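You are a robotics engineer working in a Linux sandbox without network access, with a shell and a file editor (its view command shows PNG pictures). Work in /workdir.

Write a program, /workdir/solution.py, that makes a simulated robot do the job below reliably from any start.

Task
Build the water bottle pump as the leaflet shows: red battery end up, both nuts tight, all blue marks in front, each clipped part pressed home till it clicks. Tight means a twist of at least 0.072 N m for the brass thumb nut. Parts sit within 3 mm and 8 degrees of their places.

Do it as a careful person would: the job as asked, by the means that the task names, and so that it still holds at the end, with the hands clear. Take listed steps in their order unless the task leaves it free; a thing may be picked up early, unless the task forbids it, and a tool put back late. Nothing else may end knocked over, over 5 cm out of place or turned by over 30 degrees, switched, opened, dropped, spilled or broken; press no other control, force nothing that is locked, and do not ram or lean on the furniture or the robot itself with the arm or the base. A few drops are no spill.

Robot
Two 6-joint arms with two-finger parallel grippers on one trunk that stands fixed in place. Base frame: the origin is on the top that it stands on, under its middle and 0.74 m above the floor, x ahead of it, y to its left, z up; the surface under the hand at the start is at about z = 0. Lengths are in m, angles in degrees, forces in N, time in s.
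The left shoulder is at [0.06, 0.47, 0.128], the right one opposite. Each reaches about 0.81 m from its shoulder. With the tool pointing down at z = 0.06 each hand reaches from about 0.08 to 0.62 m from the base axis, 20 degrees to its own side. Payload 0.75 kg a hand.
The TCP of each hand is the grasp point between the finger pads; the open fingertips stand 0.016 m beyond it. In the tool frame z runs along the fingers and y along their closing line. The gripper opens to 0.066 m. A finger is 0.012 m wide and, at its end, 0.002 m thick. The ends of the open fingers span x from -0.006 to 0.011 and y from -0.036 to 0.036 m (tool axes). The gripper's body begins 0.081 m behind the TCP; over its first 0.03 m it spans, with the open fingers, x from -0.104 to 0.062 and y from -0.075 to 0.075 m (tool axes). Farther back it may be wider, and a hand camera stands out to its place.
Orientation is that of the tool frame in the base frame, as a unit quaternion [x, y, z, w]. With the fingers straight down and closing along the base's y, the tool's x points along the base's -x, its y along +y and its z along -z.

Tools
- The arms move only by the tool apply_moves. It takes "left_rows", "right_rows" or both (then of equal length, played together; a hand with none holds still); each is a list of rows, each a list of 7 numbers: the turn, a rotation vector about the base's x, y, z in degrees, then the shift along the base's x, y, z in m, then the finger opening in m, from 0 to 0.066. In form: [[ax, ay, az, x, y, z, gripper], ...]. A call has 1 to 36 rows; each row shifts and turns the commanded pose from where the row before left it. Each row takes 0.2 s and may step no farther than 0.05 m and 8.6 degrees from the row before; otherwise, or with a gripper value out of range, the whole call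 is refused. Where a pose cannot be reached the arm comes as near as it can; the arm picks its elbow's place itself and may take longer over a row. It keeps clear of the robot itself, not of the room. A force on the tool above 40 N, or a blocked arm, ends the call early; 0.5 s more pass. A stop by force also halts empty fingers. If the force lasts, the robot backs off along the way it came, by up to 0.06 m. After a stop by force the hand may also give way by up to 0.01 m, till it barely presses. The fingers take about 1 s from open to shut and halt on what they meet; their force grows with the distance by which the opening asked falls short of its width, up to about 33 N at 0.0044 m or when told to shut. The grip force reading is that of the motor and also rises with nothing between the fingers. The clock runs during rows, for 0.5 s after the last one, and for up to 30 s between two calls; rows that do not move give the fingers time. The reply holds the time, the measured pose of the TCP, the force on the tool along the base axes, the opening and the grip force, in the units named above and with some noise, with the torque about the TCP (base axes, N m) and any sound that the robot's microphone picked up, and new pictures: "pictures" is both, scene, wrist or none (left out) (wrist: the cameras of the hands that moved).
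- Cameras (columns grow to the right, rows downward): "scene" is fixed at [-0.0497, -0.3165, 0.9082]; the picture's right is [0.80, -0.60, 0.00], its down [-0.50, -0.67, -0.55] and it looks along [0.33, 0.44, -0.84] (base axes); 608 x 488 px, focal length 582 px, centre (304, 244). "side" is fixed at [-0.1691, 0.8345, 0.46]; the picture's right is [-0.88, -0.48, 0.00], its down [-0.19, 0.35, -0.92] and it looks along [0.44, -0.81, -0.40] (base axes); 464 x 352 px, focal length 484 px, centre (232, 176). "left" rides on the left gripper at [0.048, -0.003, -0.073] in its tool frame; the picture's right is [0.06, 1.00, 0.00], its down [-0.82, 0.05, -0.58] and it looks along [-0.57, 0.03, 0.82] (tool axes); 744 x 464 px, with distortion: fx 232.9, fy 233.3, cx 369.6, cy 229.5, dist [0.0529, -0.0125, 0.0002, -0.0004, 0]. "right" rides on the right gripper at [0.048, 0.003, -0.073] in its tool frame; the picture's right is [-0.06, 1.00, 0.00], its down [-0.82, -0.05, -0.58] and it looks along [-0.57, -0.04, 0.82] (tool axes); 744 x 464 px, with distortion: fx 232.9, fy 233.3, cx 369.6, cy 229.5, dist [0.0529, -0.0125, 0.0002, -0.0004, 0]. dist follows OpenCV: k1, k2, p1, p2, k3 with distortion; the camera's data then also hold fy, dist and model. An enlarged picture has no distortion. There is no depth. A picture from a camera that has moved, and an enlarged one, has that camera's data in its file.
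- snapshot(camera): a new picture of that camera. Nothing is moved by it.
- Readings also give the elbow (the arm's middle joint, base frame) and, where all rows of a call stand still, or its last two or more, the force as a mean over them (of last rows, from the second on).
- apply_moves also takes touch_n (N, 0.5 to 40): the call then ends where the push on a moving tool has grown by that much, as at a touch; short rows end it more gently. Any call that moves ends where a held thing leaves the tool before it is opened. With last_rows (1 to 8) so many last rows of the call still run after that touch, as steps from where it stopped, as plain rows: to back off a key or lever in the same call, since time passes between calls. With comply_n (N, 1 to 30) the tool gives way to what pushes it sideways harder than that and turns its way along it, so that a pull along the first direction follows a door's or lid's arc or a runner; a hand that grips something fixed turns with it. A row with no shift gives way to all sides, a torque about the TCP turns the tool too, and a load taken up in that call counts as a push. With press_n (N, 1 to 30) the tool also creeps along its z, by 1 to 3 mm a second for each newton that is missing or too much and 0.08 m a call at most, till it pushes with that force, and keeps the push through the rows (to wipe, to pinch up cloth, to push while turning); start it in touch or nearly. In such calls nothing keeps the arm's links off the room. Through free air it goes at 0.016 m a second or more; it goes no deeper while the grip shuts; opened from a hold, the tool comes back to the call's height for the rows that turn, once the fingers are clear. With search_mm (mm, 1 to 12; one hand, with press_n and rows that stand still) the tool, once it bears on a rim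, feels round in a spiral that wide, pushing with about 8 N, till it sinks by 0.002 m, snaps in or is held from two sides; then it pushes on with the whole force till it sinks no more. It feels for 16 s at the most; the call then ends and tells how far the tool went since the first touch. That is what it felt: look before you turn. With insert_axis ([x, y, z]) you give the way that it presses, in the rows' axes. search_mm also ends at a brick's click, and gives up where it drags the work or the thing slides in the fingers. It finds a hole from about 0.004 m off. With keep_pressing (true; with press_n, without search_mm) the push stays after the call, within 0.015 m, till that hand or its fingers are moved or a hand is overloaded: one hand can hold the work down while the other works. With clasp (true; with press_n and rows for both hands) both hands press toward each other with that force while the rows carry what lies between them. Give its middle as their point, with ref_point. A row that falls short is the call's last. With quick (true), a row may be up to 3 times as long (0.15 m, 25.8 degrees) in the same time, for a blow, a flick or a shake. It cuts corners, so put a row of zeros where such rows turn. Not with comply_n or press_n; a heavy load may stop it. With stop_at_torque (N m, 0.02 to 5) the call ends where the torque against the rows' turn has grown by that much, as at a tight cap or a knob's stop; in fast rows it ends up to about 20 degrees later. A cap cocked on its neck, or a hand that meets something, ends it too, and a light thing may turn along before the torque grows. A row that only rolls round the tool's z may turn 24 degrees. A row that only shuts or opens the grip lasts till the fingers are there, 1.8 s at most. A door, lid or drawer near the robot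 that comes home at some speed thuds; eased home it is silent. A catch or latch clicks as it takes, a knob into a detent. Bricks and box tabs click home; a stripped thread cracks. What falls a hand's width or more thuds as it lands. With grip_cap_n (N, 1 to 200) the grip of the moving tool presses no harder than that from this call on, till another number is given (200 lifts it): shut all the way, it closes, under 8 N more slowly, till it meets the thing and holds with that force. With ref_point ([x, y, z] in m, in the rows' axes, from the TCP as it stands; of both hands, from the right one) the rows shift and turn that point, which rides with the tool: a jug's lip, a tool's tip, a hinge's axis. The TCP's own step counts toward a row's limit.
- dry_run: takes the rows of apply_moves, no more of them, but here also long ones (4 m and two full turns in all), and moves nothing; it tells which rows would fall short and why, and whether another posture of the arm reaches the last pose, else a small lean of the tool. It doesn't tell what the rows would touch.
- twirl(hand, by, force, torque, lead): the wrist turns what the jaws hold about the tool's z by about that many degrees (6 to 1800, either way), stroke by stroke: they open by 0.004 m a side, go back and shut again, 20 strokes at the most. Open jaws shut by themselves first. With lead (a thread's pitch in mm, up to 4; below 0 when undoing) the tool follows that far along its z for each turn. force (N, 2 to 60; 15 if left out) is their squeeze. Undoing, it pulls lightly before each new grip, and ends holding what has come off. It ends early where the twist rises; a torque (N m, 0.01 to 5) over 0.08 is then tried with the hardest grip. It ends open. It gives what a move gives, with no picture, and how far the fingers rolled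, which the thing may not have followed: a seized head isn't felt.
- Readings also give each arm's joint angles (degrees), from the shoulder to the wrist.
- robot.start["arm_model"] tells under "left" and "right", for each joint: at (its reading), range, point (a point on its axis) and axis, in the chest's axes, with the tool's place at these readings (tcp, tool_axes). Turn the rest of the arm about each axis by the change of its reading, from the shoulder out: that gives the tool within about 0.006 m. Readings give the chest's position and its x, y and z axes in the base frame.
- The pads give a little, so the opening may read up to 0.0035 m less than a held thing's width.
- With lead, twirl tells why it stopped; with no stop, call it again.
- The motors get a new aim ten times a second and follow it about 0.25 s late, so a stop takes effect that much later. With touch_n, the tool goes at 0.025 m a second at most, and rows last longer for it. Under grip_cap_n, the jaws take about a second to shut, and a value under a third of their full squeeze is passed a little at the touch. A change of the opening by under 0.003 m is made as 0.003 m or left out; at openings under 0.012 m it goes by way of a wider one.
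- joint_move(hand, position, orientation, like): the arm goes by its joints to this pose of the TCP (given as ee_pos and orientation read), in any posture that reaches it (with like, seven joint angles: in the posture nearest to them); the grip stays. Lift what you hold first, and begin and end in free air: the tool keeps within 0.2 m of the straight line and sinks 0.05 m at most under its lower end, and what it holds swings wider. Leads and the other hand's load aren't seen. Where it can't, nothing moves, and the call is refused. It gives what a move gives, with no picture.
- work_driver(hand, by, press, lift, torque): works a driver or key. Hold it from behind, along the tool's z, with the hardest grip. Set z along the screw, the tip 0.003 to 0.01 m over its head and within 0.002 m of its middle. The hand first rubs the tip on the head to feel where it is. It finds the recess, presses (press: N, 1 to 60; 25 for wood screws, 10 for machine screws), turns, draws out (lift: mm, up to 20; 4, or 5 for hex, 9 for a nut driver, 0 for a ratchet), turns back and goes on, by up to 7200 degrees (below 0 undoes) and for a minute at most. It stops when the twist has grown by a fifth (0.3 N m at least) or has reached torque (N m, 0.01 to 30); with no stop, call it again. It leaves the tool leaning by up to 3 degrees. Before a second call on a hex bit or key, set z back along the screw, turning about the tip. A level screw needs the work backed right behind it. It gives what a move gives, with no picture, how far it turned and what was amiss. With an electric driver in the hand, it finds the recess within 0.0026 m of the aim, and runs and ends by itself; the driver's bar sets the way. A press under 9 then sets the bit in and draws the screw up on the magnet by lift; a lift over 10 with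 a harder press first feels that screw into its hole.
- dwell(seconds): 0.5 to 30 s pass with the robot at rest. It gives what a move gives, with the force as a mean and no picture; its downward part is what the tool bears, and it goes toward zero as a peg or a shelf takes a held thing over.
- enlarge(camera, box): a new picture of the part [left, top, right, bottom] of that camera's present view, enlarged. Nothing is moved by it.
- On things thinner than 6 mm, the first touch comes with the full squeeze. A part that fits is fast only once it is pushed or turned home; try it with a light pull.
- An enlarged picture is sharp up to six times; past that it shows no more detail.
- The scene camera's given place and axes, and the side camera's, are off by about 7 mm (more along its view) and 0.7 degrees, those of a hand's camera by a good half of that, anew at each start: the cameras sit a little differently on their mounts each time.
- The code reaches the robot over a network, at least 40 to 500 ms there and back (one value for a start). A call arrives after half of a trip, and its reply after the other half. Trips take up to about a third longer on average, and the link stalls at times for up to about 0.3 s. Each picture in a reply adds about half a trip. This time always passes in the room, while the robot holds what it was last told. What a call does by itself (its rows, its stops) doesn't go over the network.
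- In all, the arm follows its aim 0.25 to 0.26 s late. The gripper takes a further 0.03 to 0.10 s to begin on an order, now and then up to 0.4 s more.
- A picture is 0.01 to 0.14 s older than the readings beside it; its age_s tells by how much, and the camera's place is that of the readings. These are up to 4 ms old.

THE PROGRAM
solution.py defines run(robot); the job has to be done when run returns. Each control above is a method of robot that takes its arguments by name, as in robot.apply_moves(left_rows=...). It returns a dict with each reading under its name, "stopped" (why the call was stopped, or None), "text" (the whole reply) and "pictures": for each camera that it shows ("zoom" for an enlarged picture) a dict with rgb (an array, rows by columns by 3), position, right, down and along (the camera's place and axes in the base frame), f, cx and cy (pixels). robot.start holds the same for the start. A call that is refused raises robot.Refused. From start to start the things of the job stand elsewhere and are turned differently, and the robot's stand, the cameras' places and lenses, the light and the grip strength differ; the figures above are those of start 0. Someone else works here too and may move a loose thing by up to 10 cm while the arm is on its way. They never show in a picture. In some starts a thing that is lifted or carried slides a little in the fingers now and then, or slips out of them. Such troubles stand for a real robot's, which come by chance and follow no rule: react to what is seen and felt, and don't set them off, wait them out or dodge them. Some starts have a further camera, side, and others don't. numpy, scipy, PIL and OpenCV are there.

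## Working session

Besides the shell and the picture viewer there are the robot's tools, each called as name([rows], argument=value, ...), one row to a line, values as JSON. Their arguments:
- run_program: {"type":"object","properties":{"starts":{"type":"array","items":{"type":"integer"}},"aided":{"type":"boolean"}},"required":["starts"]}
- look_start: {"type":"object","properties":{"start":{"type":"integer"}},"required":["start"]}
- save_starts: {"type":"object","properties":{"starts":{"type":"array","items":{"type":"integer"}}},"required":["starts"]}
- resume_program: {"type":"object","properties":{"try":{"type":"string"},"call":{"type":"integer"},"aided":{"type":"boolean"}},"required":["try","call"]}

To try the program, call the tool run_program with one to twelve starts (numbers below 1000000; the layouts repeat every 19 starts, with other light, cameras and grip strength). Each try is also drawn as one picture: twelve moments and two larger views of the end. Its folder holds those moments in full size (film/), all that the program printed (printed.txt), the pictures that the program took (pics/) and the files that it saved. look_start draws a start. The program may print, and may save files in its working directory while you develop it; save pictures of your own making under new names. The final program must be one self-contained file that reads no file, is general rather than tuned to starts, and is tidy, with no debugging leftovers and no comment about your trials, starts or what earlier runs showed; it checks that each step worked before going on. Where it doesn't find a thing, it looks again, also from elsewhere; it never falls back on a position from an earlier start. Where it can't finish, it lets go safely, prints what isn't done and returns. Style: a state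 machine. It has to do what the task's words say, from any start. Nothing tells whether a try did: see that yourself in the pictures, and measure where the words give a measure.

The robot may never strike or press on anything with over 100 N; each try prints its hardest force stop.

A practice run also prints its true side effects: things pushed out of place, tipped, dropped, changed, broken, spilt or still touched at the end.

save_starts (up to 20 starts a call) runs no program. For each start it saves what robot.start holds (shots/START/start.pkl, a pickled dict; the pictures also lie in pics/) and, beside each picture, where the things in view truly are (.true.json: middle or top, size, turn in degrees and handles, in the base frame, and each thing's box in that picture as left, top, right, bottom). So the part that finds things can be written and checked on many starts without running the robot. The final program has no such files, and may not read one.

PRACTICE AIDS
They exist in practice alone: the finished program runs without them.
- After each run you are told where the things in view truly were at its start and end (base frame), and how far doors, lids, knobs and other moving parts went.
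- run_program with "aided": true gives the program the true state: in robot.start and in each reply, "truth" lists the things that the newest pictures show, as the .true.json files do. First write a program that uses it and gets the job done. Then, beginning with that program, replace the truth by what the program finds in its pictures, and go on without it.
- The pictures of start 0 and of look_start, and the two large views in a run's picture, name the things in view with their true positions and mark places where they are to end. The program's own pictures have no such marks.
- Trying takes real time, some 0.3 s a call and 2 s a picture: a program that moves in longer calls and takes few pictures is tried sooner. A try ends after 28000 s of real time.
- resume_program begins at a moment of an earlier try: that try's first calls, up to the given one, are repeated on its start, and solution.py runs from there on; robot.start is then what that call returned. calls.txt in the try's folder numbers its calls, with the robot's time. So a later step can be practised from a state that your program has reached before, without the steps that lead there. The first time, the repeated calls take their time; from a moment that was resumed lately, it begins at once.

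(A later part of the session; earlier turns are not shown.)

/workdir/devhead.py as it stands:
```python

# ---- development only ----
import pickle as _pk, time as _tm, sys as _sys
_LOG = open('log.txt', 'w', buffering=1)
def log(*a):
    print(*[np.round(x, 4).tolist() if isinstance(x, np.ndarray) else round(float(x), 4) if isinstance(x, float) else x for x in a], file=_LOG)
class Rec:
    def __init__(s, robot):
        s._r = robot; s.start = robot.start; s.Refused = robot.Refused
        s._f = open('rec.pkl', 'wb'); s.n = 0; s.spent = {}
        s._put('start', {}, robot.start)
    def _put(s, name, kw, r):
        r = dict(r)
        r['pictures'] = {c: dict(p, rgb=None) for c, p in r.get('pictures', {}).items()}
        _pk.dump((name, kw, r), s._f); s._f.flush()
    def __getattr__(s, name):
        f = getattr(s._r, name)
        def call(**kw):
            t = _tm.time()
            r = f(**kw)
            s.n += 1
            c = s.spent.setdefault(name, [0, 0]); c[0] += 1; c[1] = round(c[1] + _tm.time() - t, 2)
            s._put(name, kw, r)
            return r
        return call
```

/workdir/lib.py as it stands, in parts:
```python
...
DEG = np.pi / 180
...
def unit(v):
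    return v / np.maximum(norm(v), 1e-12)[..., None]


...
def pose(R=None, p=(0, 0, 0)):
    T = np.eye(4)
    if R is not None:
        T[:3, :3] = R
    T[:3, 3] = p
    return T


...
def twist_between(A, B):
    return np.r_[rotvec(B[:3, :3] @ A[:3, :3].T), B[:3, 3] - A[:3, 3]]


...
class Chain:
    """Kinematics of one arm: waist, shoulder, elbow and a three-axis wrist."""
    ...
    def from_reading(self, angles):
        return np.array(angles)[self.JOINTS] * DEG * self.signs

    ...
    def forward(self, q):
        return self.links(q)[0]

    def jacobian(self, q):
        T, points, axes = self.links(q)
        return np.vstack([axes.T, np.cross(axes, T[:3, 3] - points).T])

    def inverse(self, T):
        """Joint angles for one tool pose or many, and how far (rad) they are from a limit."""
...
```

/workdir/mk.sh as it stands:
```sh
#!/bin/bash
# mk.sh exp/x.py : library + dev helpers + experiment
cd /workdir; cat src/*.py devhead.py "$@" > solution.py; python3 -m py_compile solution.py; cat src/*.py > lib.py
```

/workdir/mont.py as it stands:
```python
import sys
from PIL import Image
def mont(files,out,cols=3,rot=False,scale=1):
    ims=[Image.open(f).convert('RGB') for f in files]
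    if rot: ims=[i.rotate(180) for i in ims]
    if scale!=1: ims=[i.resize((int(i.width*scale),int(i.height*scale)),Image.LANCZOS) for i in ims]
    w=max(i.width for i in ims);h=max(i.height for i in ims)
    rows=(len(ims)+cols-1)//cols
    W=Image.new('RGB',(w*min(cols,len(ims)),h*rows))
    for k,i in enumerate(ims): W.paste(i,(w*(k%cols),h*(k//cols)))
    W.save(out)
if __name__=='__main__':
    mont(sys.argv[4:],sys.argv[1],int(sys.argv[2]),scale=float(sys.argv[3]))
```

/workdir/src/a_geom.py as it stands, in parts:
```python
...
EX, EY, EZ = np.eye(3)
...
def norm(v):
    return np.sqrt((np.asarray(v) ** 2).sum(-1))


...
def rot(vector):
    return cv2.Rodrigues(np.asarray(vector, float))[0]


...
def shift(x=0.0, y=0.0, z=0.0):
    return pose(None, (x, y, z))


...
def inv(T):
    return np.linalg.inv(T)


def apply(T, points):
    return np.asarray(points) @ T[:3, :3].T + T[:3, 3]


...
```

```bash
cd /workdir; cat > dev.py <<'E'
import pickle,glob,os,json,sys
import numpy as np, cv2
from PIL import Image
from lib import *
np.set_printoptions(precision=2,suppress=True,linewidth=200)
def rundir(k):
    if os.path.isdir(str(k)): return k
    if k in (None,'last'): return sorted(glob.glob('/workdir/runs/*'),key=os.path.getmtime)[-1]
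    k=str(k)
    if ':' in k:
        a,b=k.split(':'); return sorted(glob.glob(f'/workdir/runs/{int(a):03d}_start{b}'))[0]
    return sorted(glob.glob(f'/workdir/runs/{int(k):03d}_*'))[0]
def load(k=None):
    d=rundir(k); out=[]
    with open(d+'/rec.pkl','rb') as f:
        while True:
            try: out.append(pickle.load(f))
            except EOFError: break
    return out
def chains(s=None):
    s=s or pickle.load(open('/workdir/shots/1/start.pkl','rb'))
    return {h:Chain(s['arm_model'][h],np.array(s['chest position'])) for h in ('left','right')}
def rd(r,h='left'): return pose(Rotation.from_quat(r[h+'_orientation']).as_matrix(),r[h+'_ee_pos'])
E
cat runs/004*/log.txt; python3 -c "
from dev import *
R=load();C=chains(R[0][2]);c=C['left']
print(vars(c))
for h in C: print(twist_between(rd(R[0][2],h),C[h].forward(C[h].from_reading(R[0][2]['arm_model'][h]['at'])))*1000, C[h].inverse(rd(R[0][2],h))[0]/DEG)
cmd=pose(np.diag([-1.,1,-1]),[0.33,0.1,0.18])
for n,kw,r in R[2:45]+R[76:100]+R[-4:]:
    if n=='apply_moves': cmd[:3,3]+=np.array(kw['left_rows'])[:,3:6].sum(0)
    T=rd(r);q=c.inverse(T)[0];qc=c.inverse(cmd)[0]
    tau=c.jacobian(q).T@np.r_[r['left_ft_torque'],r['left_contact_force']]
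    f=lambda v,k:' '.join(f'{x:.{k}f}' for x in v)
    print(f((cmd[:3,3]-[0.33,0.1,0.18])*1000,0),'|',f((T[:3,3]-cmd[:3,3])*1000,1),'|',f((q-qc)/DEG,2),'|',f(tau[:3],1))
"
```

```text
{'joint_move': [2, 1.9], 'apply_moves': [118, 61.05], 'dwell': [3, 4.99]}
{'shoulder': array([0.06, 0.47, 0.13]), 'upper': np.float64(0.3058652971489247), 'fore': np.float64(0.2999484955788243), 'hand': np.float64(0.19964859127977838), 'signs': array([-1.,  1.,  1., -1.,  1., -1.]), 'limits': array([[-3.05,  3.05],
       [-1.82,  1.22],
       [ 0.03,  3.11],
       [-3.05,  3.05],
       [-1.83,  2.2 ],
       [-3.05,  3.05]]), 'crook': np.float64(0.1961218027930813)}
[-0.05 -0.33 -0.77 -0.01 -0.28 -0.07] [-37.91  -2.75  84.26   0.    99.8  -37.79]
[-1.01  0.83  0.86 -0.18 -0.2  -0.06] [ 54.74  33.44  39.44   0.09 108.59  54.31]
0 0 0 | -2.4 3.9 -8.9 | 0.01 0.34 1.19 0.08 0.11 0.35 | -0.5 0.5 2.0
0 0 0 | -1.8 3.1 -8.9 | 0.00 0.44 1.05 0.10 0.01 0.34 | 0.3 0.7 1.7
0 0 0 | -1.8 3.0 -8.9 | -0.00 0.45 1.02 0.10 0.02 0.34 | -0.0 0.7 1.7
0 0 0 | -1.8 3.0 -8.9 | -0.00 0.45 1.02 0.10 0.02 0.34 | 0.0 0.3 1.3
1 0 0 | -2.7 2.9 -8.8 | -0.10 0.36 1.15 0.10 -0.02 0.24 | -0.5 0.5 1.9
2 0 0 | -3.2 1.9 -9.0 | -0.24 0.35 1.20 0.12 -0.22 0.10 | 0.2 0.7 2.2
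3 0 0 | -3.5 1.6 -8.9 | -0.29 0.36 1.16 0.12 -0.19 -0.06 | -0.0 0.6 2.1
4 0 0 | -3.4 1.9 -9.0 | -0.26 0.32 1.24 0.12 -0.23 -0.15 | -0.5 1.0 2.2
5 0 0 | -4.1 1.4 -9.4 | -0.36 0.32 1.32 0.12 -0.31 -0.25 | 0.1 0.6 1.9
6 0 0 | -3.6 1.6 -8.3 | -0.30 0.33 1.09 0.13 -0.09 -0.30 | -0.4 0.8 2.0
7 0 0 | -2.9 1.4 -8.7 | -0.24 0.46 0.97 0.13 -0.10 -0.36 | 0.0 0.8 2.2
8 0 0 | -3.7 1.3 -8.6 | -0.33 0.37 1.09 0.13 -0.12 -0.45 | 0.3 1.0 2.3
9 0 0 | -3.2 1.0 -8.6 | -0.30 0.48 0.91 0.13 -0.06 -0.42 | 0.0 0.7 2.1
10 0 0 | -3.1 1.2 -8.6 | -0.28 0.46 0.95 0.14 -0.07 -0.28 | -0.3 0.9 2.3
11 0 0 | -3.4 1.4 -8.7 | -0.29 0.38 1.08 0.14 -0.13 -0.30 | -0.2 1.3 2.4
12 0 0 | -3.6 1.3 -8.8 | -0.32 0.37 1.11 0.14 -0.16 -0.32 | -0.5 0.8 2.4
11 0 0 | -2.6 1.3 -8.8 | -0.22 0.50 0.91 0.14 -0.08 -0.22 | -0.2 0.5 1.9
10 0 0 | -1.6 1.3 -8.8 | -0.12 0.64 0.70 0.14 -0.01 -0.13 | 0.1 -0.2 0.1
9 0 0 | -0.6 1.3 -8.8 | -0.02 0.77 0.50 0.14 0.06 -0.03 | 0.0 -0.1 0.2
8 0 0 | 0.7 1.0 -8.8 | 0.11 0.92 0.26 0.07 0.05 0.11 | 0.2 -0.4 -0.6
7 0 0 | 1.5 1.0 -9.4 | 0.19 1.03 0.21 0.07 -0.00 0.19 | 0.1 -0.6 -1.3
6 0 0 | 2.5 1.0 -9.5 | 0.29 1.16 0.02 0.07 0.05 0.29 | 0.1 -0.5 -1.6
5 0 0 | 2.9 1.1 -10.2 | 0.31 1.27 -0.01 0.14 0.07 0.30 | 0.1 -0.3 -1.3
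4 0 0 | 3.0 0.8 -11.4 | 0.34 1.40 0.02 0.05 -0.03 0.34 | 0.3 -0.5 -1.8
3 0 0 | 2.9 0.4 -12.6 | 0.27 1.54 0.04 0.11 -0.09 0.27 | 0.4 -0.6 -2.0
2 0 0 | 3.2 0.2 -13.3 | 0.33 1.68 -0.03 0.02 -0.09 0.33 | -0.2 -0.3 -2.0
1 0 0 | 3.8 0.8 -14.4 | 0.44 1.78 0.02 -0.01 -0.08 0.33 | 0.1 -0.7 -2.2
0 0 0 | 3.4 0.8 -14.7 | 0.38 1.80 0.05 0.06 -0.04 0.26 | 0.2 -0.9 -2.5
0 1 0 | 2.9 0.0 -15.1 | 0.27 1.88 0.01 0.05 -0.08 0.15 | -0.0 -0.3 -2.0
0 2 0 | 2.2 -0.2 -14.5 | 0.18 1.82 -0.01 0.05 -0.00 0.07 | 0.1 0.2 -1.9
0 3 0 | 1.4 -0.1 -14.0 | 0.14 1.63 0.20 -0.01 -0.11 0.03 | -0.3 -0.3 -1.9
0 4 0 | 1.1 -0.7 -14.2 | 0.04 1.76 0.03 0.05 0.01 -0.08 | 0.1 -0.5 -2.0
0 5 0 | 0.3 -0.8 -14.6 | -0.05 1.69 0.23 0.05 -0.11 -0.17 | -0.1 -0.5 -2.1
0 6 0 | -0.2 -1.0 -14.3 | -0.12 1.66 0.23 0.05 -0.08 -0.24 | 0.2 -0.2 -2.0
0 7 0 | -0.5 -1.5 -14.3 | -0.19 1.70 0.16 0.05 -0.05 -0.31 | -0.2 -0.1 -2.0
0 8 0 | -1.2 -1.7 -14.1 | -0.27 1.65 0.22 0.05 -0.05 -0.39 | 0.0 -0.8 -2.3
0 9 0 | -1.1 -1.7 -13.8 | -0.24 1.59 0.25 -0.01 -0.12 -0.35 | -0.5 -0.1 -2.0
0 10 0 | -0.9 -1.5 -13.4 | -0.20 1.57 0.20 -0.01 -0.06 -0.32 | 0.2 -0.1 -2.1
0 11 0 | -1.1 -2.1 -14.3 | -0.27 1.66 0.24 -0.01 -0.18 -0.38 | -0.2 -0.5 -2.1
0 12 0 | -1.3 -2.9 -13.9 | -0.35 1.76 0.01 -0.01 -0.06 -0.47 | 0.2 -0.3 -1.9
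0 11 0 | -1.3 -1.9 -13.9 | -0.27 1.60 0.26 -0.01 -0.14 -0.39 | -0.0 0.1 -1.8
0 10 0 | -1.3 -0.9 -13.9 | -0.20 1.43 0.51 -0.01 -0.23 -0.31 | -0.3 -0.4 -1.8
0 9 0 | -1.4 0.2 -13.9 | -0.12 1.23 0.81 -0.01 -0.33 -0.24 | 0.0 0.4 -0.5
0 9 -1 | 1.8 -7.6 -2.6 | -0.39 1.97 -2.49 -0.01 1.10 -0.50 | 0.1 -0.6 -1.0
0 9 -2 | 1.5 -7.6 -2.9 | -0.42 1.93 -2.38 -0.01 1.02 -0.53 | 0.0 -0.7 -0.7
0 9 -2 | 1.5 -7.6 -2.9 | -0.42 1.93 -2.38 -0.01 1.02 -0.53 | 0.7 -0.5 -0.9
0 9 -2 | 1.5 -7.6 -2.9 | -0.42 1.93 -2.38 -0.01 1.02 -0.53 | 0.2 -0.8 -0.9
0 9 -2 | 1.5 -7.6 -2.9 | -0.42 1.93 -2.38 -0.01 1.02 -0.53 | -0.1 -0.7 -1.0
1 8 1 | 0.3 -6.3 -5.8 | -0.46 1.77 -1.59 0.04 0.64 -0.57 | 0.0 0.0 0.5
1 6 2 | -0.2 -4.0 -7.6 | -0.34 1.77 -1.23 0.03 0.86 -0.45 | 0.2 1.0 2.2
6 10 -1 | -2.7 -7.8 -4.6 | -0.91 1.70 -1.71 0.11 0.93 -1.03 | -0.0 -0.2 0.5
1 8 -1 | 1.6 -5.8 -5.4 | -0.32 1.93 -1.91 0.11 0.90 -0.33 | 0.3 0.4 0.4
-8 7 -6 | 2.0 -7.8 -11.0 | -0.36 2.88 -2.25 -0.02 0.93 -0.25 | 0.2 0.1 -1.6
-11 5 -7 | 2.4 -7.6 -10.4 | -0.34 2.82 -2.27 0.07 0.95 -0.34 | 0.2 0.2 -1.5
-10 9 -7 | -0.6 -10.0 -12.5 | -0.82 3.03 -2.17 0.04 0.79 -0.82 | -0.0 0.1 -1.7
-4 6 -6 | -3.9 -7.1 -8.5 | -0.95 1.95 -1.32 0.07 0.86 -0.96 | -0.5 0.8 2.0
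-0 6 -9 | -4.6 -6.3 -5.4 | -0.98 1.55 -1.31 0.11 1.09 -0.99 | 0.0 0.2 1.2
-4 5 -8 | -0.7 -4.8 -7.0 | -0.50 1.88 -1.51 0.17 1.06 -0.51 | -0.4 0.3 1.3
-8 4 -9 | 1.4 -5.7 -6.7 | -0.33 2.09 -1.89 0.13 0.97 -0.34 | 0.2 -0.1 0.4
-6 5 -7 | -1.2 -6.0 -7.6 | -0.60 2.08 -1.70 0.07 1.11 -0.61 | -0.1 0.5 1.9
-9 4 -4 | 1.0 -5.4 -9.4 | -0.29 2.32 -1.70 -0.02 0.94 -0.28 | -0.3 0.8 1.9
-3 -1 2 | -2.1 -6.3 -7.5 | -0.71 1.91 -1.49 0.10 0.92 -0.71 | -0.4 0.6 2.1
3 2 3 | -3.4 -7.0 -8.3 | -0.90 1.86 -1.26 0.11 0.73 -1.02 | 0.1 0.7 1.7
1 8 11 | -2.9 -9.2 -16.0 | -1.03 3.05 -1.58 0.12 0.85 -1.14 | 0.3 1.0 0.7
9 13 12 | -3.2 -8.9 -16.4 | -1.03 2.98 -1.39 0.07 0.80 -1.15 | 0.2 1.2 1.0
4 13 15 | 1.6 -8.2 -14.7 | -0.52 3.10 -1.88 0.14 0.68 -0.64 | 0.1 -0.1 -1.1
-1 15 17 | 3.3 -8.7 -11.8 | -0.34 3.10 -2.42 0.02 0.88 -0.34 | 0.3 -0.0 -1.9
2 18 21 | -30.5 -12.2 28.6 | -4.18 -0.33 -4.97 0.06 6.64 -4.18 | -0.1 0.8 1.8
2 18 21 | -30.4 -12.1 28.7 | -4.17 -0.34 -4.98 0.06 6.65 -4.16 | -0.3 0.1 1.5
2 18 21 | -30.4 -12.2 28.7 | -4.17 -0.32 -5.01 0.06 6.66 -4.17 | -0.3 1.0 2.0
2 18 21 | -30.4 -12.2 28.7 | -4.17 -0.32 -5.01 0.06 6.66 -4.17 | -0.0 0.8 1.9
```

```bash
cd /workdir; python3 -c "
from dev import *
R=load();C=chains(R[0][2]);c=C['left']
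cmd=pose(np.diag([-1.,1,-1]),[0.33,0.1,0.18])
print(R[2][2]['text'][:300])
for i,(n,kw,r) in enumerate(R):
    if i<2: continue
    if n=='apply_moves': cmd[:3,3]+=np.array(kw['left_rows'])[:,3:6].sum(0)
    T=rd(r);q=c.inverse(T)[0];qc=c.inverse(cmd)[0]
    tau=c.jacobian(q).T@np.r_[r['left_ft_torque'],r['left_contact_force']]
    f=lambda v,k:' '.join(f'{x:.{k}f}' for x in v)
    if 45<=i<78 or i>=100: print(i,f((cmd[:3,3]-[0.33,0.1,0.18])*1000,0),'|',f((T[:3,3]-cmd[:3,3])*1000,1),'|',f((q-qc)[[0,1,2,4]]/DEG,2),'|',f(tau[1:3],1),set(r)-set(R[5][2]) or '')
"
```

```text
time_s: 3.4
left_ee_pos: [0.3276, 0.1039, 0.1711]
left_orientation: [0.003, 1.0, 0.012, -0.008]
left_contact_force: [-4.7, 4.9, -1.6]
left_ft_torque: [0.04, 0.01, -0.1]
left_grip_width: 0.066
left_grip_force: 0.0
left_joint angles: [53.9, 20.3, 0.0, 73.1, -0.1, 88.3, 53.5]
left_elbow: [0.154, 0.3408
45 0 8 0 | -1.3 1.6 -13.6 | 0.00 1.12 0.92 -0.17 | 0.7 0.8 
46 0 7 0 | -1.4 2.8 -13.5 | 0.05 0.97 1.13 -0.13 | 0.7 1.4 
47 0 6 0 | -1.0 3.0 -11.7 | 0.13 0.77 1.08 -0.14 | 1.0 1.9 
48 0 5 0 | -1.0 3.9 -11.4 | 0.16 0.57 1.34 -0.25 | 1.2 2.0 
49 0 4 0 | -0.6 4.4 -10.5 | 0.26 0.45 1.34 -0.23 | 0.7 1.7 
50 0 3 0 | 0.1 4.1 -9.4 | 0.26 0.40 1.20 -0.27 | 1.2 2.2 
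51 0 2 0 | 0.1 5.0 -9.4 | 0.33 0.25 1.43 -0.35 | 0.9 2.1 
52 0 1 0 | 0.7 4.2 -8.5 | 0.33 0.44 0.96 -0.07 | 0.4 1.7 
53 0 0 0 | 0.6 4.0 -8.6 | 0.30 0.46 0.95 -0.08 | 0.9 2.1 
54 0 0 1 | 0.4 4.2 -9.2 | 0.30 0.40 1.15 -0.22 | 1.1 2.1 
55 0 0 2 | 0.3 4.3 -10.2 | 0.33 0.43 1.30 -0.33 | 0.9 2.0 
56 0 0 3 | 0.2 4.6 -10.4 | 0.35 0.36 1.44 -0.41 | 1.2 2.3 
57 0 0 4 | 0.0 4.7 -10.5 | 0.35 0.43 1.36 -0.23 | 0.7 2.1 
58 0 0 5 | 0.0 4.7 -11.5 | 0.35 0.44 1.54 -0.42 | 0.9 2.0 
59 0 0 6 | 0.4 4.3 -10.7 | 0.32 0.49 1.31 -0.31 | 0.8 1.6 
60 0 0 7 | 0.2 4.5 -11.7 | 0.35 0.49 1.51 -0.43 | 0.6 1.8 
61 0 0 8 | 0.3 4.3 -11.0 | 0.35 0.52 1.32 -0.28 | 0.9 1.9 
62 0 0 9 | -0.1 4.6 -11.2 | 0.33 0.41 1.53 -0.38 | 0.5 1.6 
63 0 0 10 | 0.5 3.9 -10.2 | 0.30 0.54 1.13 -0.18 | 0.7 2.0 
64 0 0 11 | 0.6 4.0 -10.2 | 0.31 0.53 1.15 -0.19 | 1.1 2.2 
65 0 0 12 | 0.1 3.9 -11.2 | 0.26 0.49 1.41 -0.40 | 1.0 1.7 
66 0 0 11 | 0.1 3.9 -10.2 | 0.26 0.49 1.22 -0.21 | 1.1 1.9 
67 0 0 10 | 0.3 3.6 -9.2 | 0.28 0.49 1.01 -0.11 | 0.1 1.1 
68 0 0 9 | 0.7 3.1 -8.3 | 0.24 0.46 0.89 -0.18 | -0.1 0.2 
69 0 0 8 | 1.1 2.6 -7.3 | 0.30 0.46 0.70 -0.17 | -0.3 -0.2 
70 0 0 7 | 1.3 2.3 -6.2 | 0.29 0.41 0.56 -0.14 | -0.4 -0.0 
71 0 0 6 | 1.3 2.3 -5.2 | 0.29 0.41 0.37 0.05 | -0.1 0.5 
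72 0 0 5 | 1.5 1.7 -4.8 | 0.25 0.42 0.28 -0.03 | -1.0 -1.1 
73 0 0 4 | 1.2 2.2 -6.4 | 0.23 0.38 0.65 -0.27 | -0.7 -1.3 
74 0 0 3 | 1.5 1.8 -5.8 | 0.26 0.42 0.47 -0.22 | -0.8 -1.1 
75 0 0 2 | 1.5 1.7 -4.8 | 0.25 0.43 0.26 -0.03 | -0.8 -0.8 
76 0 0 1 | 1.8 1.4 -4.6 | 0.29 0.45 0.19 -0.07 | -0.6 -1.0 
77 0 0 0 | 1.5 1.4 -4.9 | 0.26 0.42 0.30 -0.14 | -0.7 -0.7 
100 2 1 16 | 1.0 4.2 -9.8 | 0.39 0.46 1.19 -0.25 | 0.8 2.1 
101 -0 -4 23 | 1.2 3.2 -9.5 | 0.31 0.54 0.98 -0.19 | 0.7 2.2 
102 -2 -2 22 | 3.0 1.1 -8.4 | 0.37 1.10 -0.08 0.21 | -0.3 -1.1 
103 4 3 24 | -0.8 -2.1 -11.1 | -0.29 1.22 0.25 -0.14 | 0.1 -0.8 
104 -5 3 27 | 3.1 -0.7 -13.6 | 0.27 1.64 0.12 -0.20 | -0.3 -2.2 
105 -1 1 34 | -1.2 2.1 -11.5 | 0.00 0.59 1.31 -0.25 | 0.9 1.9 
106 -6 -2 38 | 1.6 3.2 -11.8 | 0.37 0.74 1.16 -0.24 | 1.1 1.5 
107 -6 6 39 | -0.5 -2.0 -13.7 | -0.19 1.44 0.46 -0.18 | -0.5 -2.1 
108 -8 5 35 | 2.2 -0.4 -13.7 | 0.18 1.62 0.19 0.00 | -0.5 -1.9 
109 -13 7 37 | 3.4 0.8 -13.0 | 0.40 1.41 0.40 -0.16 | -0.5 -1.9 
110 -8 4 44 | -1.6 3.2 -9.6 | 0.02 0.08 1.72 -0.48 | 0.3 1.6 
111 -9 10 42 | -0.9 -2.2 -12.6 | -0.29 1.38 0.36 -0.09 | -0.1 -1.7 
112 -12 11 46 | 0.8 -1.4 -14.9 | -0.04 1.53 0.60 -0.31 | -0.1 -1.2 
113 -12 9 41 | 1.1 -0.4 -10.1 | 0.05 1.22 0.13 0.14 | -0.3 -1.4 
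114 -17 11 45 | 3.9 -0.5 -13.0 | 0.38 1.59 0.15 -0.18 | 0.1 -1.2 
115 -18 7 48 | 1.0 3.2 -14.4 | 0.32 0.89 1.46 -0.28 | 0.8 1.3 
116 -23 4 51 | 1.9 3.3 -15.2 | 0.41 1.01 1.44 -0.28 | 1.3 1.5 
117 -32 6 48 | 2.6 -0.6 -12.8 | 0.24 1.48 0.31 -0.13 | -0.2 -1.8 
118 -32 5 49 | 1.9 -0.0 -13.8 | 0.19 1.34 0.70 -0.29 | 0.2 -0.8 
119 -29 2 55 | -0.5 2.6 -9.7 | 0.10 0.26 1.50 -0.42 | 0.9 2.0 
120 -26 6 59 | -2.9 0.5 -9.6 | -0.31 0.34 1.36 -0.36 | 0.8 1.8 
121 -26 6 59 | -2.8 0.6 -9.5 | -0.30 0.33 1.34 -0.34 | 0.1 1.5 
122 -26 6 59 | -2.8 0.5 -9.5 | -0.30 0.35 1.32 -0.33 | 1.0 2.0 
123 -26 6 59 | -2.8 0.5 -9.5 | -0.30 0.35 1.32 -0.33 | 0.8 1.9 
```

```bash
cd /workdir
python3 -c "
from dev import *
def ray(s,u,v,c='scene'):
    p=pickle.load(open(f'shots/{s}/start.pkl','rb'))['pictures'][c]
    return p['position'],p['right']*(u-p['cx'])/p['f']+p['down']*(v-p['cy'])/p['f']+p['along']
def onz(s,u,v,z=0):
    o,d=ray(s,u,v); return o+d*(z-o[2])/d[2]
def tri(l):
    A=0;b=0
    for a in l:
        o,d=ray(*a);d=unit(d);M=np.eye(3)-np.outer(d,d);A=A+M;b=b+M@o
    return np.linalg.solve(A,b)
np.set_printoptions(precision=3)
print('leaf bottom',onz(3,181,236),onz(3,363,144),onz(0,529,320),onz(9,128,276),onz(9,330,190),onz(8,1617-1216,190),onz(8,1670-1216,333),onz(4,749-608,918-488),onz(1,783-608,412))
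print('leaf top',tri([(3,111,80),(0,449,39),(8,1705-1216,93)]))
print('stand',onz(3,464,400,0.03),onz(1,1014-608,188,0.04),onz(0,210,402,0.04))
print('bin corner',tri([(0,263,76),(2,1481-1216,124),(3,70,781-488)]), tri([(0,224,80),(2,1448-1216,143)]))
"
python3 -c "
from PIL import Image
W=Image.new('RGB',(608*3,488))
for i,s in enumerate((13,15,17)):
    W.paste(Image.open(f'/workdir/shots/{s}/pics/000_scene.png'),(608*i,0))
W.save(f'/workdir/v/a.png')
"
```

```text
leaf bottom [0.524 0.219 0.   ] [ 0.512 -0.2    0.   ] [ 0.524 -0.198  0.   ] [0.533 0.164 0.   ] [ 0.538 -0.278  0.   ] [0.508 0.233 0.   ] [ 0.512 -0.178 -0.   ] [0.536 0.145 0.   ] [0.513 0.22  0.   ]
leaf top [0.658 0.211 0.265]
stand [-0.009  0.002  0.03 ] [-0.009  0.016  0.04 ] [ 0.007 -0.004  0.04 ]
bin corner [0.411 0.426 0.16 ] [0.395 0.552 0.074]
```

View /workdir/v/a.png

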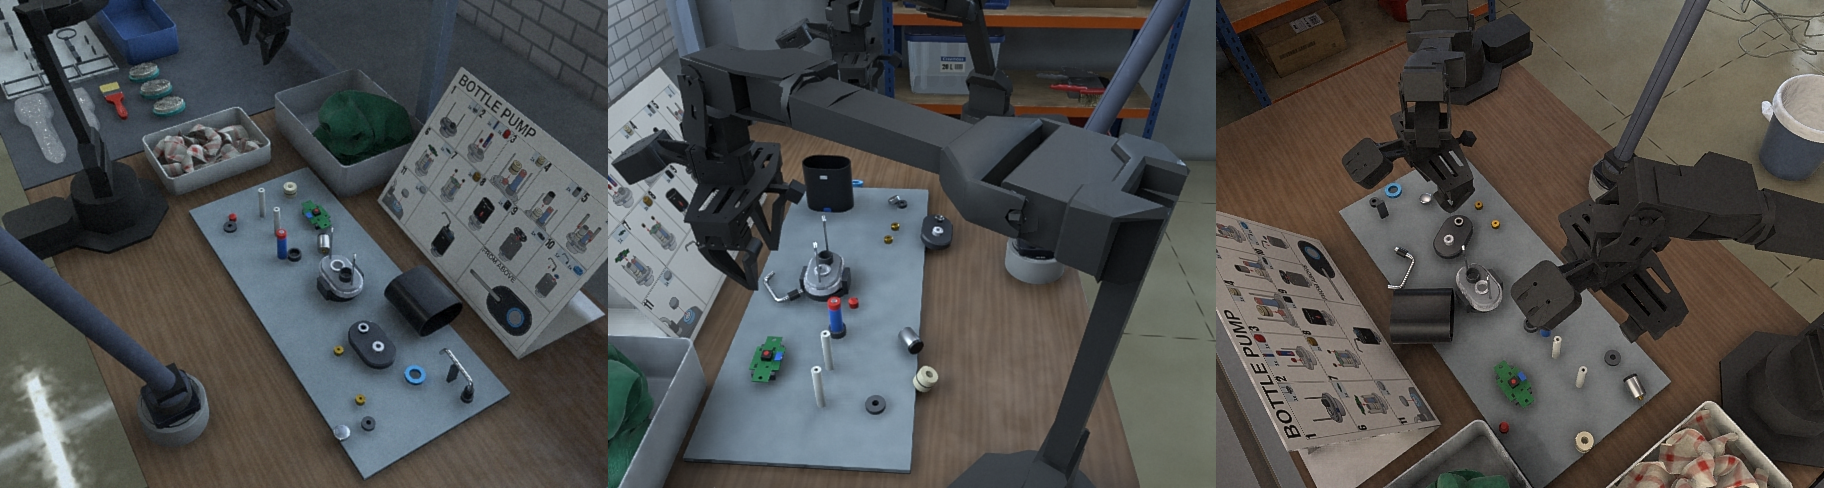

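```bash
cd /workdir; cat > exp/calib.py <<'E'
def campose(p):
    return pose(Rotation.from_matrix(np.column_stack([p['right'],p['down'],p['along']])).as_matrix(),p['position'])
def run(robot):
    robot=Rec(robot); s=robot.start
    rng=np.random.default_rng(int(s['left_ee_pos'][0]*1e4))
    tr={t['name']:np.array(t['centre']) for t in s['truth']}
    B=tr['pump base']
    rd=lambda r,h: pose(Rotation.from_quat(r[h+'_orientation']).as_matrix(),r[h+'_ee_pos'])
    C={h:Chain(s['arm_model'][h],np.array(s['chest position'])) for h in ('left','right')}
    cmd={h:rd(s,h) for h in C}; M={h:inv(rd(s,h))@campose(s['pictures'][h]) for h in C}
    st={'r':s}
    def go(h,T,g=0.066,**k):
        q0=C[h].inverse(cmd[h])[0];q1=C[h].inverse(T)[0]
        n=1
        while True:
            P=[cmd[h]]+[C[h].forward(q0+(q1-q0)*i/n) for i in range(1,n)]+[T]
            tw=[twist_between(a,b) for a,b in zip(P,P[1:])]
            if max(max(norm(t[:3])/DEG/8.4,norm(t[3:])/0.048) for t in tw)<1: break
            n+=1
        rows=[[*(t[:3]/DEG),*t[3:],g] for t in tw]+[[0]*6+[g]]
        for i in range(0,len(rows),36): st['r']=robot.apply_moves(**{h+'_rows':rows[i:i+36]},**(k if i+36>=len(rows) else {}))
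        if st['r']['stopped']: log('stopped',st['r']['stopped'])
        cmd[h]=T
    def zoom(c,X,z):
        p=s['pictures'][c]; T=rd(st['r'],c)@M[c] if c in C else campose(p)
        x=apply(inv(T),X);u=x[:2]/x[2]
        if 'dist' in p: r2=u@u; u=u*(1+p['dist'][0]*r2+p['dist'][1]*r2*r2)
        u=u*p['f']+[p['cx'],p['cy']];H,W=p['rgb'].shape[:2];w=W/z;hh=H/z
        l=np.clip(u[0]-w/2,0,W-w);t=np.clip(u[1]-hh/2,0,H-hh)
        robot.enlarge(camera=c,box=[l,t,l+w,t+hh])
    DOWN=np.diag([-1.,1,-1])
    home={'left':pose(rot(EZ*-.3)@DOWN,[.36,.40,.22]),'right':pose(rot(EZ*.3)@DOWN,[.36,-.40,.22])}
    pts=np.array([[x,y,z] for x in(-.104,0,.062) for y in(-.075,0,.075) for z in(-.081,-.15)]+[[0,y,z] for y in(-.04,0,.04) for z in(.016,-.04)])
    def safe(T):
        P=apply(T,pts)
        return P[:,2].min()>0.155 and (P[:,0]-0.53*P[:,2]).max()<0.48
    go('left',home['left']);go('right',home['right'])
    for h in C:
        for g in (0.066,0.03,0.012):
            st['r']=robot.apply_moves(**{h+'_rows':[[0]*6+[g]]},pictures='wrist')
            T=rd(st['r'],h)
            zoom(h,apply(T,[0,0,0.0]),3.2 if g>0.05 else 5)
            if g!=0.012:
                for c in ('scene','side'): zoom(c,apply(T,[0,0,-0.04]),3.5)
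        go(h,home[h]); n=0
        while n<(30 if h=='left' else 20):
            R=rot(np.r_[rng.normal(size=2)*(0.12 if n%2 and h=='left' else 0.5),0])@rot(EZ*rng.uniform(-3.14,3.14))@DOWN
            T=pose(R); Tc=T@M[h]
            d=unit(np.r_[rng.uniform(-.1,.1),rng.uniform(-.55,-.2),1])*rng.uniform(.19,.34)
            T[:3,3]=B-apply(Tc,d)
            q1,room=C[h].inverse(T); q0=C[h].inverse(cmd[h])[0]
            if room<0.08 or (n and np.abs(q1-q0).max()>1.3): continue
            if not all(safe(C[h].forward(q0+(q1-q0)*t)) for t in np.linspace(1,0,10)): continue
            go(h,T,pictures='wrist'); zoom(h,B,norm(d)*13); n+=1
        go(h,shift(z=0.0)@home[h])
    for c in ('scene','side'):
        robot.snapshot(camera=c)
        for k,v in tr.items():
            if k in('pump base','green circuit board','grey pump lid','steel spout','black pump shell','blue battery','pump motor','pump head','silver key','blue lamp ring','red valve','brass thumb nut','white spacer'): zoom(c,v,6)
    log(robot.spent)
E
./mk.sh exp/calib.py
```

```text
(no output)
```

run_program(starts=[1,4,5], aided=true)

```text
start 1: the program ran to its end; ended at 136 s after 154 calls; force stops 0; side effects: none; picture: runs/005_start1/film.png
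truly, at the start (base frame, m): red valve middle [0.258, 0.033, 0.017], turned 173.0 degrees; blue battery middle [0.3, 0.205, 0.042], turned 109.0 degrees; white spacer middle [0.31, 0.25, 0.043], turned -90.0 degrees; white spacer middle [0.31, 0.31, 0.043], turned -90.0 degrees; green circuit board middle [0.395, 0.25, 0.027], turned -90.0 degrees; blue lamp ring middle [0.354, -0.236, 0.009], turned 103.0 degrees; pump head middle [0.203, 0.235, 0.02], turned -34.0 degrees; pump motor middle [0.422, 0.345, 0.021], turned -33.0 degrees; brass thumb nut middle [0.269, -0.051, 0.014], turned 146.0 degrees; brass thumb nut middle [0.256, -0.093, 0.014], turned -54.0 degrees; black pump shell middle [0.453, 0.046, 0.038], turned 82.0 degrees; grey pump lid middle [0.32, -0.05, 0.022], turned -90.0 degrees; silver key middle [0.279, -0.147, 0.017], turned -37.0 degrees; steel spout middle [0.465, -0.122, 0.013], turned -98.0 degrees; pump base middle [0.345, 0.085, 0.067], turned -90.0 degrees; pump parts board middle [0.325, 0.085, 0.026], turned -90.0 degrees
truly, at the end (base frame, m): red valve middle [0.258, 0.033, 0.017], turned 173.0 degrees; blue battery middle [0.3, 0.205, 0.042], turned 109.0 degrees; white spacer middle [0.31, 0.25, 0.043], turned -90.0 degrees; white spacer middle [0.31, 0.31, 0.043], turned -90.0 degrees; green circuit board middle [0.395, 0.25, 0.027], turned -90.0 degrees; blue lamp ring middle [0.354, -0.236, 0.009], turned 103.0 degrees; pump head middle [0.203, 0.235, 0.02], turned -34.0 degrees; pump motor middle [0.422, 0.345, 0.021], turned -33.0 degrees; brass thumb nut middle [0.269, -0.051, 0.014], turned 146.0 degrees; brass thumb nut middle [0.256, -0.093, 0.014], turned -54.0 degrees; black pump shell middle [0.453, 0.046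, 0.038], turned 82.0 degrees; grey pump lid middle [0.32, -0.05, 0.022], turned -90.0 degrees; silver key middle [0.279, -0.147, 0.017], turned -37.0 degrees; steel spout middle [0.465, -0.122, 0.013], turned -98.0 degrees; tea towel middle [0.291, 0.532, 0.02], its own corners [[0.404, 0.457, 0.029], [0.404, 0.606, 0.005], [0.19, 0.606, 0.005], [0.182, 0.461, 0.024]], 25% lying open; white towel tub middle [0.293, 0.53, 0.025], turned -90.0 degrees

start 4: the program ran to its end; ended at 154 s after 154 calls; force stops 0; side effects: none; picture: runs/005_start4/film.png
truly, at the start (base frame, m): red valve middle [0.255, 0.166, 0.017], turned -104.0 degrees; blue battery middle [0.3, 0.105, 0.042], turned 1.0 degrees; white spacer middle [0.31, 0.2, 0.043], turned -90.0 degrees; white spacer middle [0.31, 0.26, 0.043], turned -90.0 degrees; green circuit board middle [0.395, 0.2, 0.027], turned -90.0 degrees; blue lamp ring middle [0.346, -0.314, 0.004], turned 107.0 degrees; pump head middle [0.256, 0.098, 0.02], turned -8.0 degrees; pump motor middle [0.236, 0.004, 0.021], turned 103.0 degrees; brass thumb nut middle [0.24, -0.065, 0.014], turned -90.0 degrees; brass thumb nut middle [0.243, -0.146, 0.014], turned 136.0 degrees; black pump shell middle [0.435, 0.079, 0.038], turned 84.0 degrees; grey pump lid middle [0.32, -0.1, 0.022], turned -90.0 degrees; silver key middle [0.289, -0.191, 0.017], turned -52.0 degrees; steel spout middle [0.464, -0.089, 0.014], turned -129.0 degrees; pump base middle [0.345, 0.035, 0.067], turned -90.0 degrees; pump parts board middle [0.325, 0.035, 0.026], turned -90.0 degrees
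truly, at the end (base frame, m): red valve middle [0.255, 0.166, 0.017], turned -104.0 degrees; blue battery middle [0.3, 0.105, 0.042], turned 1.0 degrees; white spacer middle [0.31, 0.2, 0.043], turned -90.0 degrees; white spacer middle [0.31, 0.26, 0.043], turned -90.0 degrees; green circuit board middle [0.395, 0.2, 0.027], turned -90.0 degrees; blue lamp ring middle [0.346, -0.314, 0.004], turned 107.0 degrees; pump head middle [0.256, 0.098, 0.02], turned -8.0 degrees; pump motor middle [0.236, 0.004, 0.021], turned 103.0 degrees; brass thumb nut middle [0.24, -0.065, 0.014], turned -90.0 degrees; brass thumb nut middle [0.243, -0.146, 0.014], turned 136.0 degrees; black pump shell middle [0.435, 0.079, 0.038], turned 84.0 degrees; grey pump lid middle [0.32, -0.1, 0.022], turned -90.0 degrees; silver key middle [0.289, -0.191, 0.017], turned -52.0 degrees; steel spout middle [0.464, -0.089, 0.014], turned -129.0 degrees; tea towel middle [0.291, 0.482, 0.02], its own corners [[0.404, 0.407, 0.029], [0.404, 0.556, 0.005], [0.19, 0.556, 0.005], [0.182, 0.411, 0.024]], 25% lying open; white towel tub middle [0.293, 0.48, 0.025], turned -90.0 degrees

start 5: the program ran to its end; ended at 140 s after 154 calls; force stops 0; side effects: none; picture: runs/005_start5/film.png
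truly, at the start (base frame, m): red valve middle [0.363, 0.371, 0.017], turned -19.0 degrees; blue battery middle [0.292, 0.212, 0.042], turned -64.0 degrees; white spacer middle [0.31, 0.25, 0.043], turned -90.0 degrees; white spacer middle [0.31, 0.31, 0.043], turned -90.0 degrees; green circuit board middle [0.395, 0.25, 0.027], turned -90.0 degrees; blue lamp ring middle [0.284, -0.13, 0.013], turned 31.0 degrees; pump head middle [0.246, 0.022, 0.02], turned -10.0 degrees; pump motor middle [0.284, 0.126, 0.021], turned -13.0 degrees; brass thumb nut middle [0.248, -0.044, 0.014], turned 90.0 degrees; brass thumb nut middle [0.233, -0.11, 0.014], turned 2.0 degrees; black pump shell middle [0.404, -0.034, 0.038], turned 83.0 degrees; grey pump lid middle [0.32, -0.05, 0.022], turned -90.0 degrees; silver key middle [0.309, -0.234, 0.007], turned -78.0 degrees; steel spout middle [0.434, -0.143, 0.015], turned 120.0 degrees; pump base middle [0.345, 0.085, 0.067], turned -90.0 degrees; pump parts board middle [0.325, 0.085, 0.026], turned -90.0 degrees
truly, at the end (base frame, m): red valve middle [0.363, 0.371, 0.017], turned -19.0 degrees; blue battery middle [0.292, 0.212, 0.042], turned -64.0 degrees; white spacer middle [0.31, 0.25, 0.043], turned -90.0 degrees; white spacer middle [0.31, 0.31, 0.043], turned -90.0 degrees; green circuit board middle [0.395, 0.25, 0.027], turned -90.0 degrees; blue lamp ring middle [0.284, -0.13, 0.013], turned 31.0 degrees; pump head middle [0.246, 0.022, 0.02], turned -10.0 degrees; pump motor middle [0.284, 0.126, 0.021], turned -13.0 degrees; brass thumb nut middle [0.248, -0.044, 0.014], turned 90.0 degrees; brass thumb nut middle [0.233, -0.11, 0.014], turned 2.0 degrees; black pump shell middle [0.404, -0.034,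 0.038], turned 83.0 degrees; grey pump lid middle [0.32, -0.05, 0.022], turned -90.0 degrees; silver key middle [0.309, -0.234, 0.007], turned -78.0 degrees; steel spout middle [0.434, -0.143, 0.015], turned 120.0 degrees; tea towel middle [0.291, 0.532, 0.02], its own corners [[0.404, 0.457, 0.029], [0.404, 0.606, 0.005], [0.19, 0.606, 0.005], [0.182, 0.461, 0.024]], 25% lying open; white towel tub middle [0.293, 0.53, 0.025], turned -90.0 degrees
```

```bash
cd /workdir; cat runs/005*/log.txt; ls runs/005_start5/pics/*.png | wc -l;  ls runs/005_start5/pics/*.png | head -20 | xargs -n1 basename | tr '\n' ' '; python3 mont.py v/a.png 3 0.85 $(ls runs/005_start5/pics/*.png | sed -n '5,10p;13,14p;16p')
```

```text
{'apply_moves': [62, 100.37], 'enlarge': [90, 33.78], 'snapshot': [2, 0.74]}
{'apply_moves': [62, 109.56], 'enlarge': [90, 33.94], 'snapshot': [2, 0.75]}
{'apply_moves': [62, 100.5], 'enlarge': [90, 36.9], 'snapshot': [2, 0.77]}
152
000_left.png 000_right.png 000_scene.png 000_side.png 003_left.png 005_zoom.png 006_zoom.png 007_zoom.png 008_left.png 009_zoom.png 010_zoom.png 011_zoom.png 012_left.png 013_zoom.png 015_left.png 017_zoom.png 018_left.png 019_zoom.png 020_left.png 021_zoom.png 
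```

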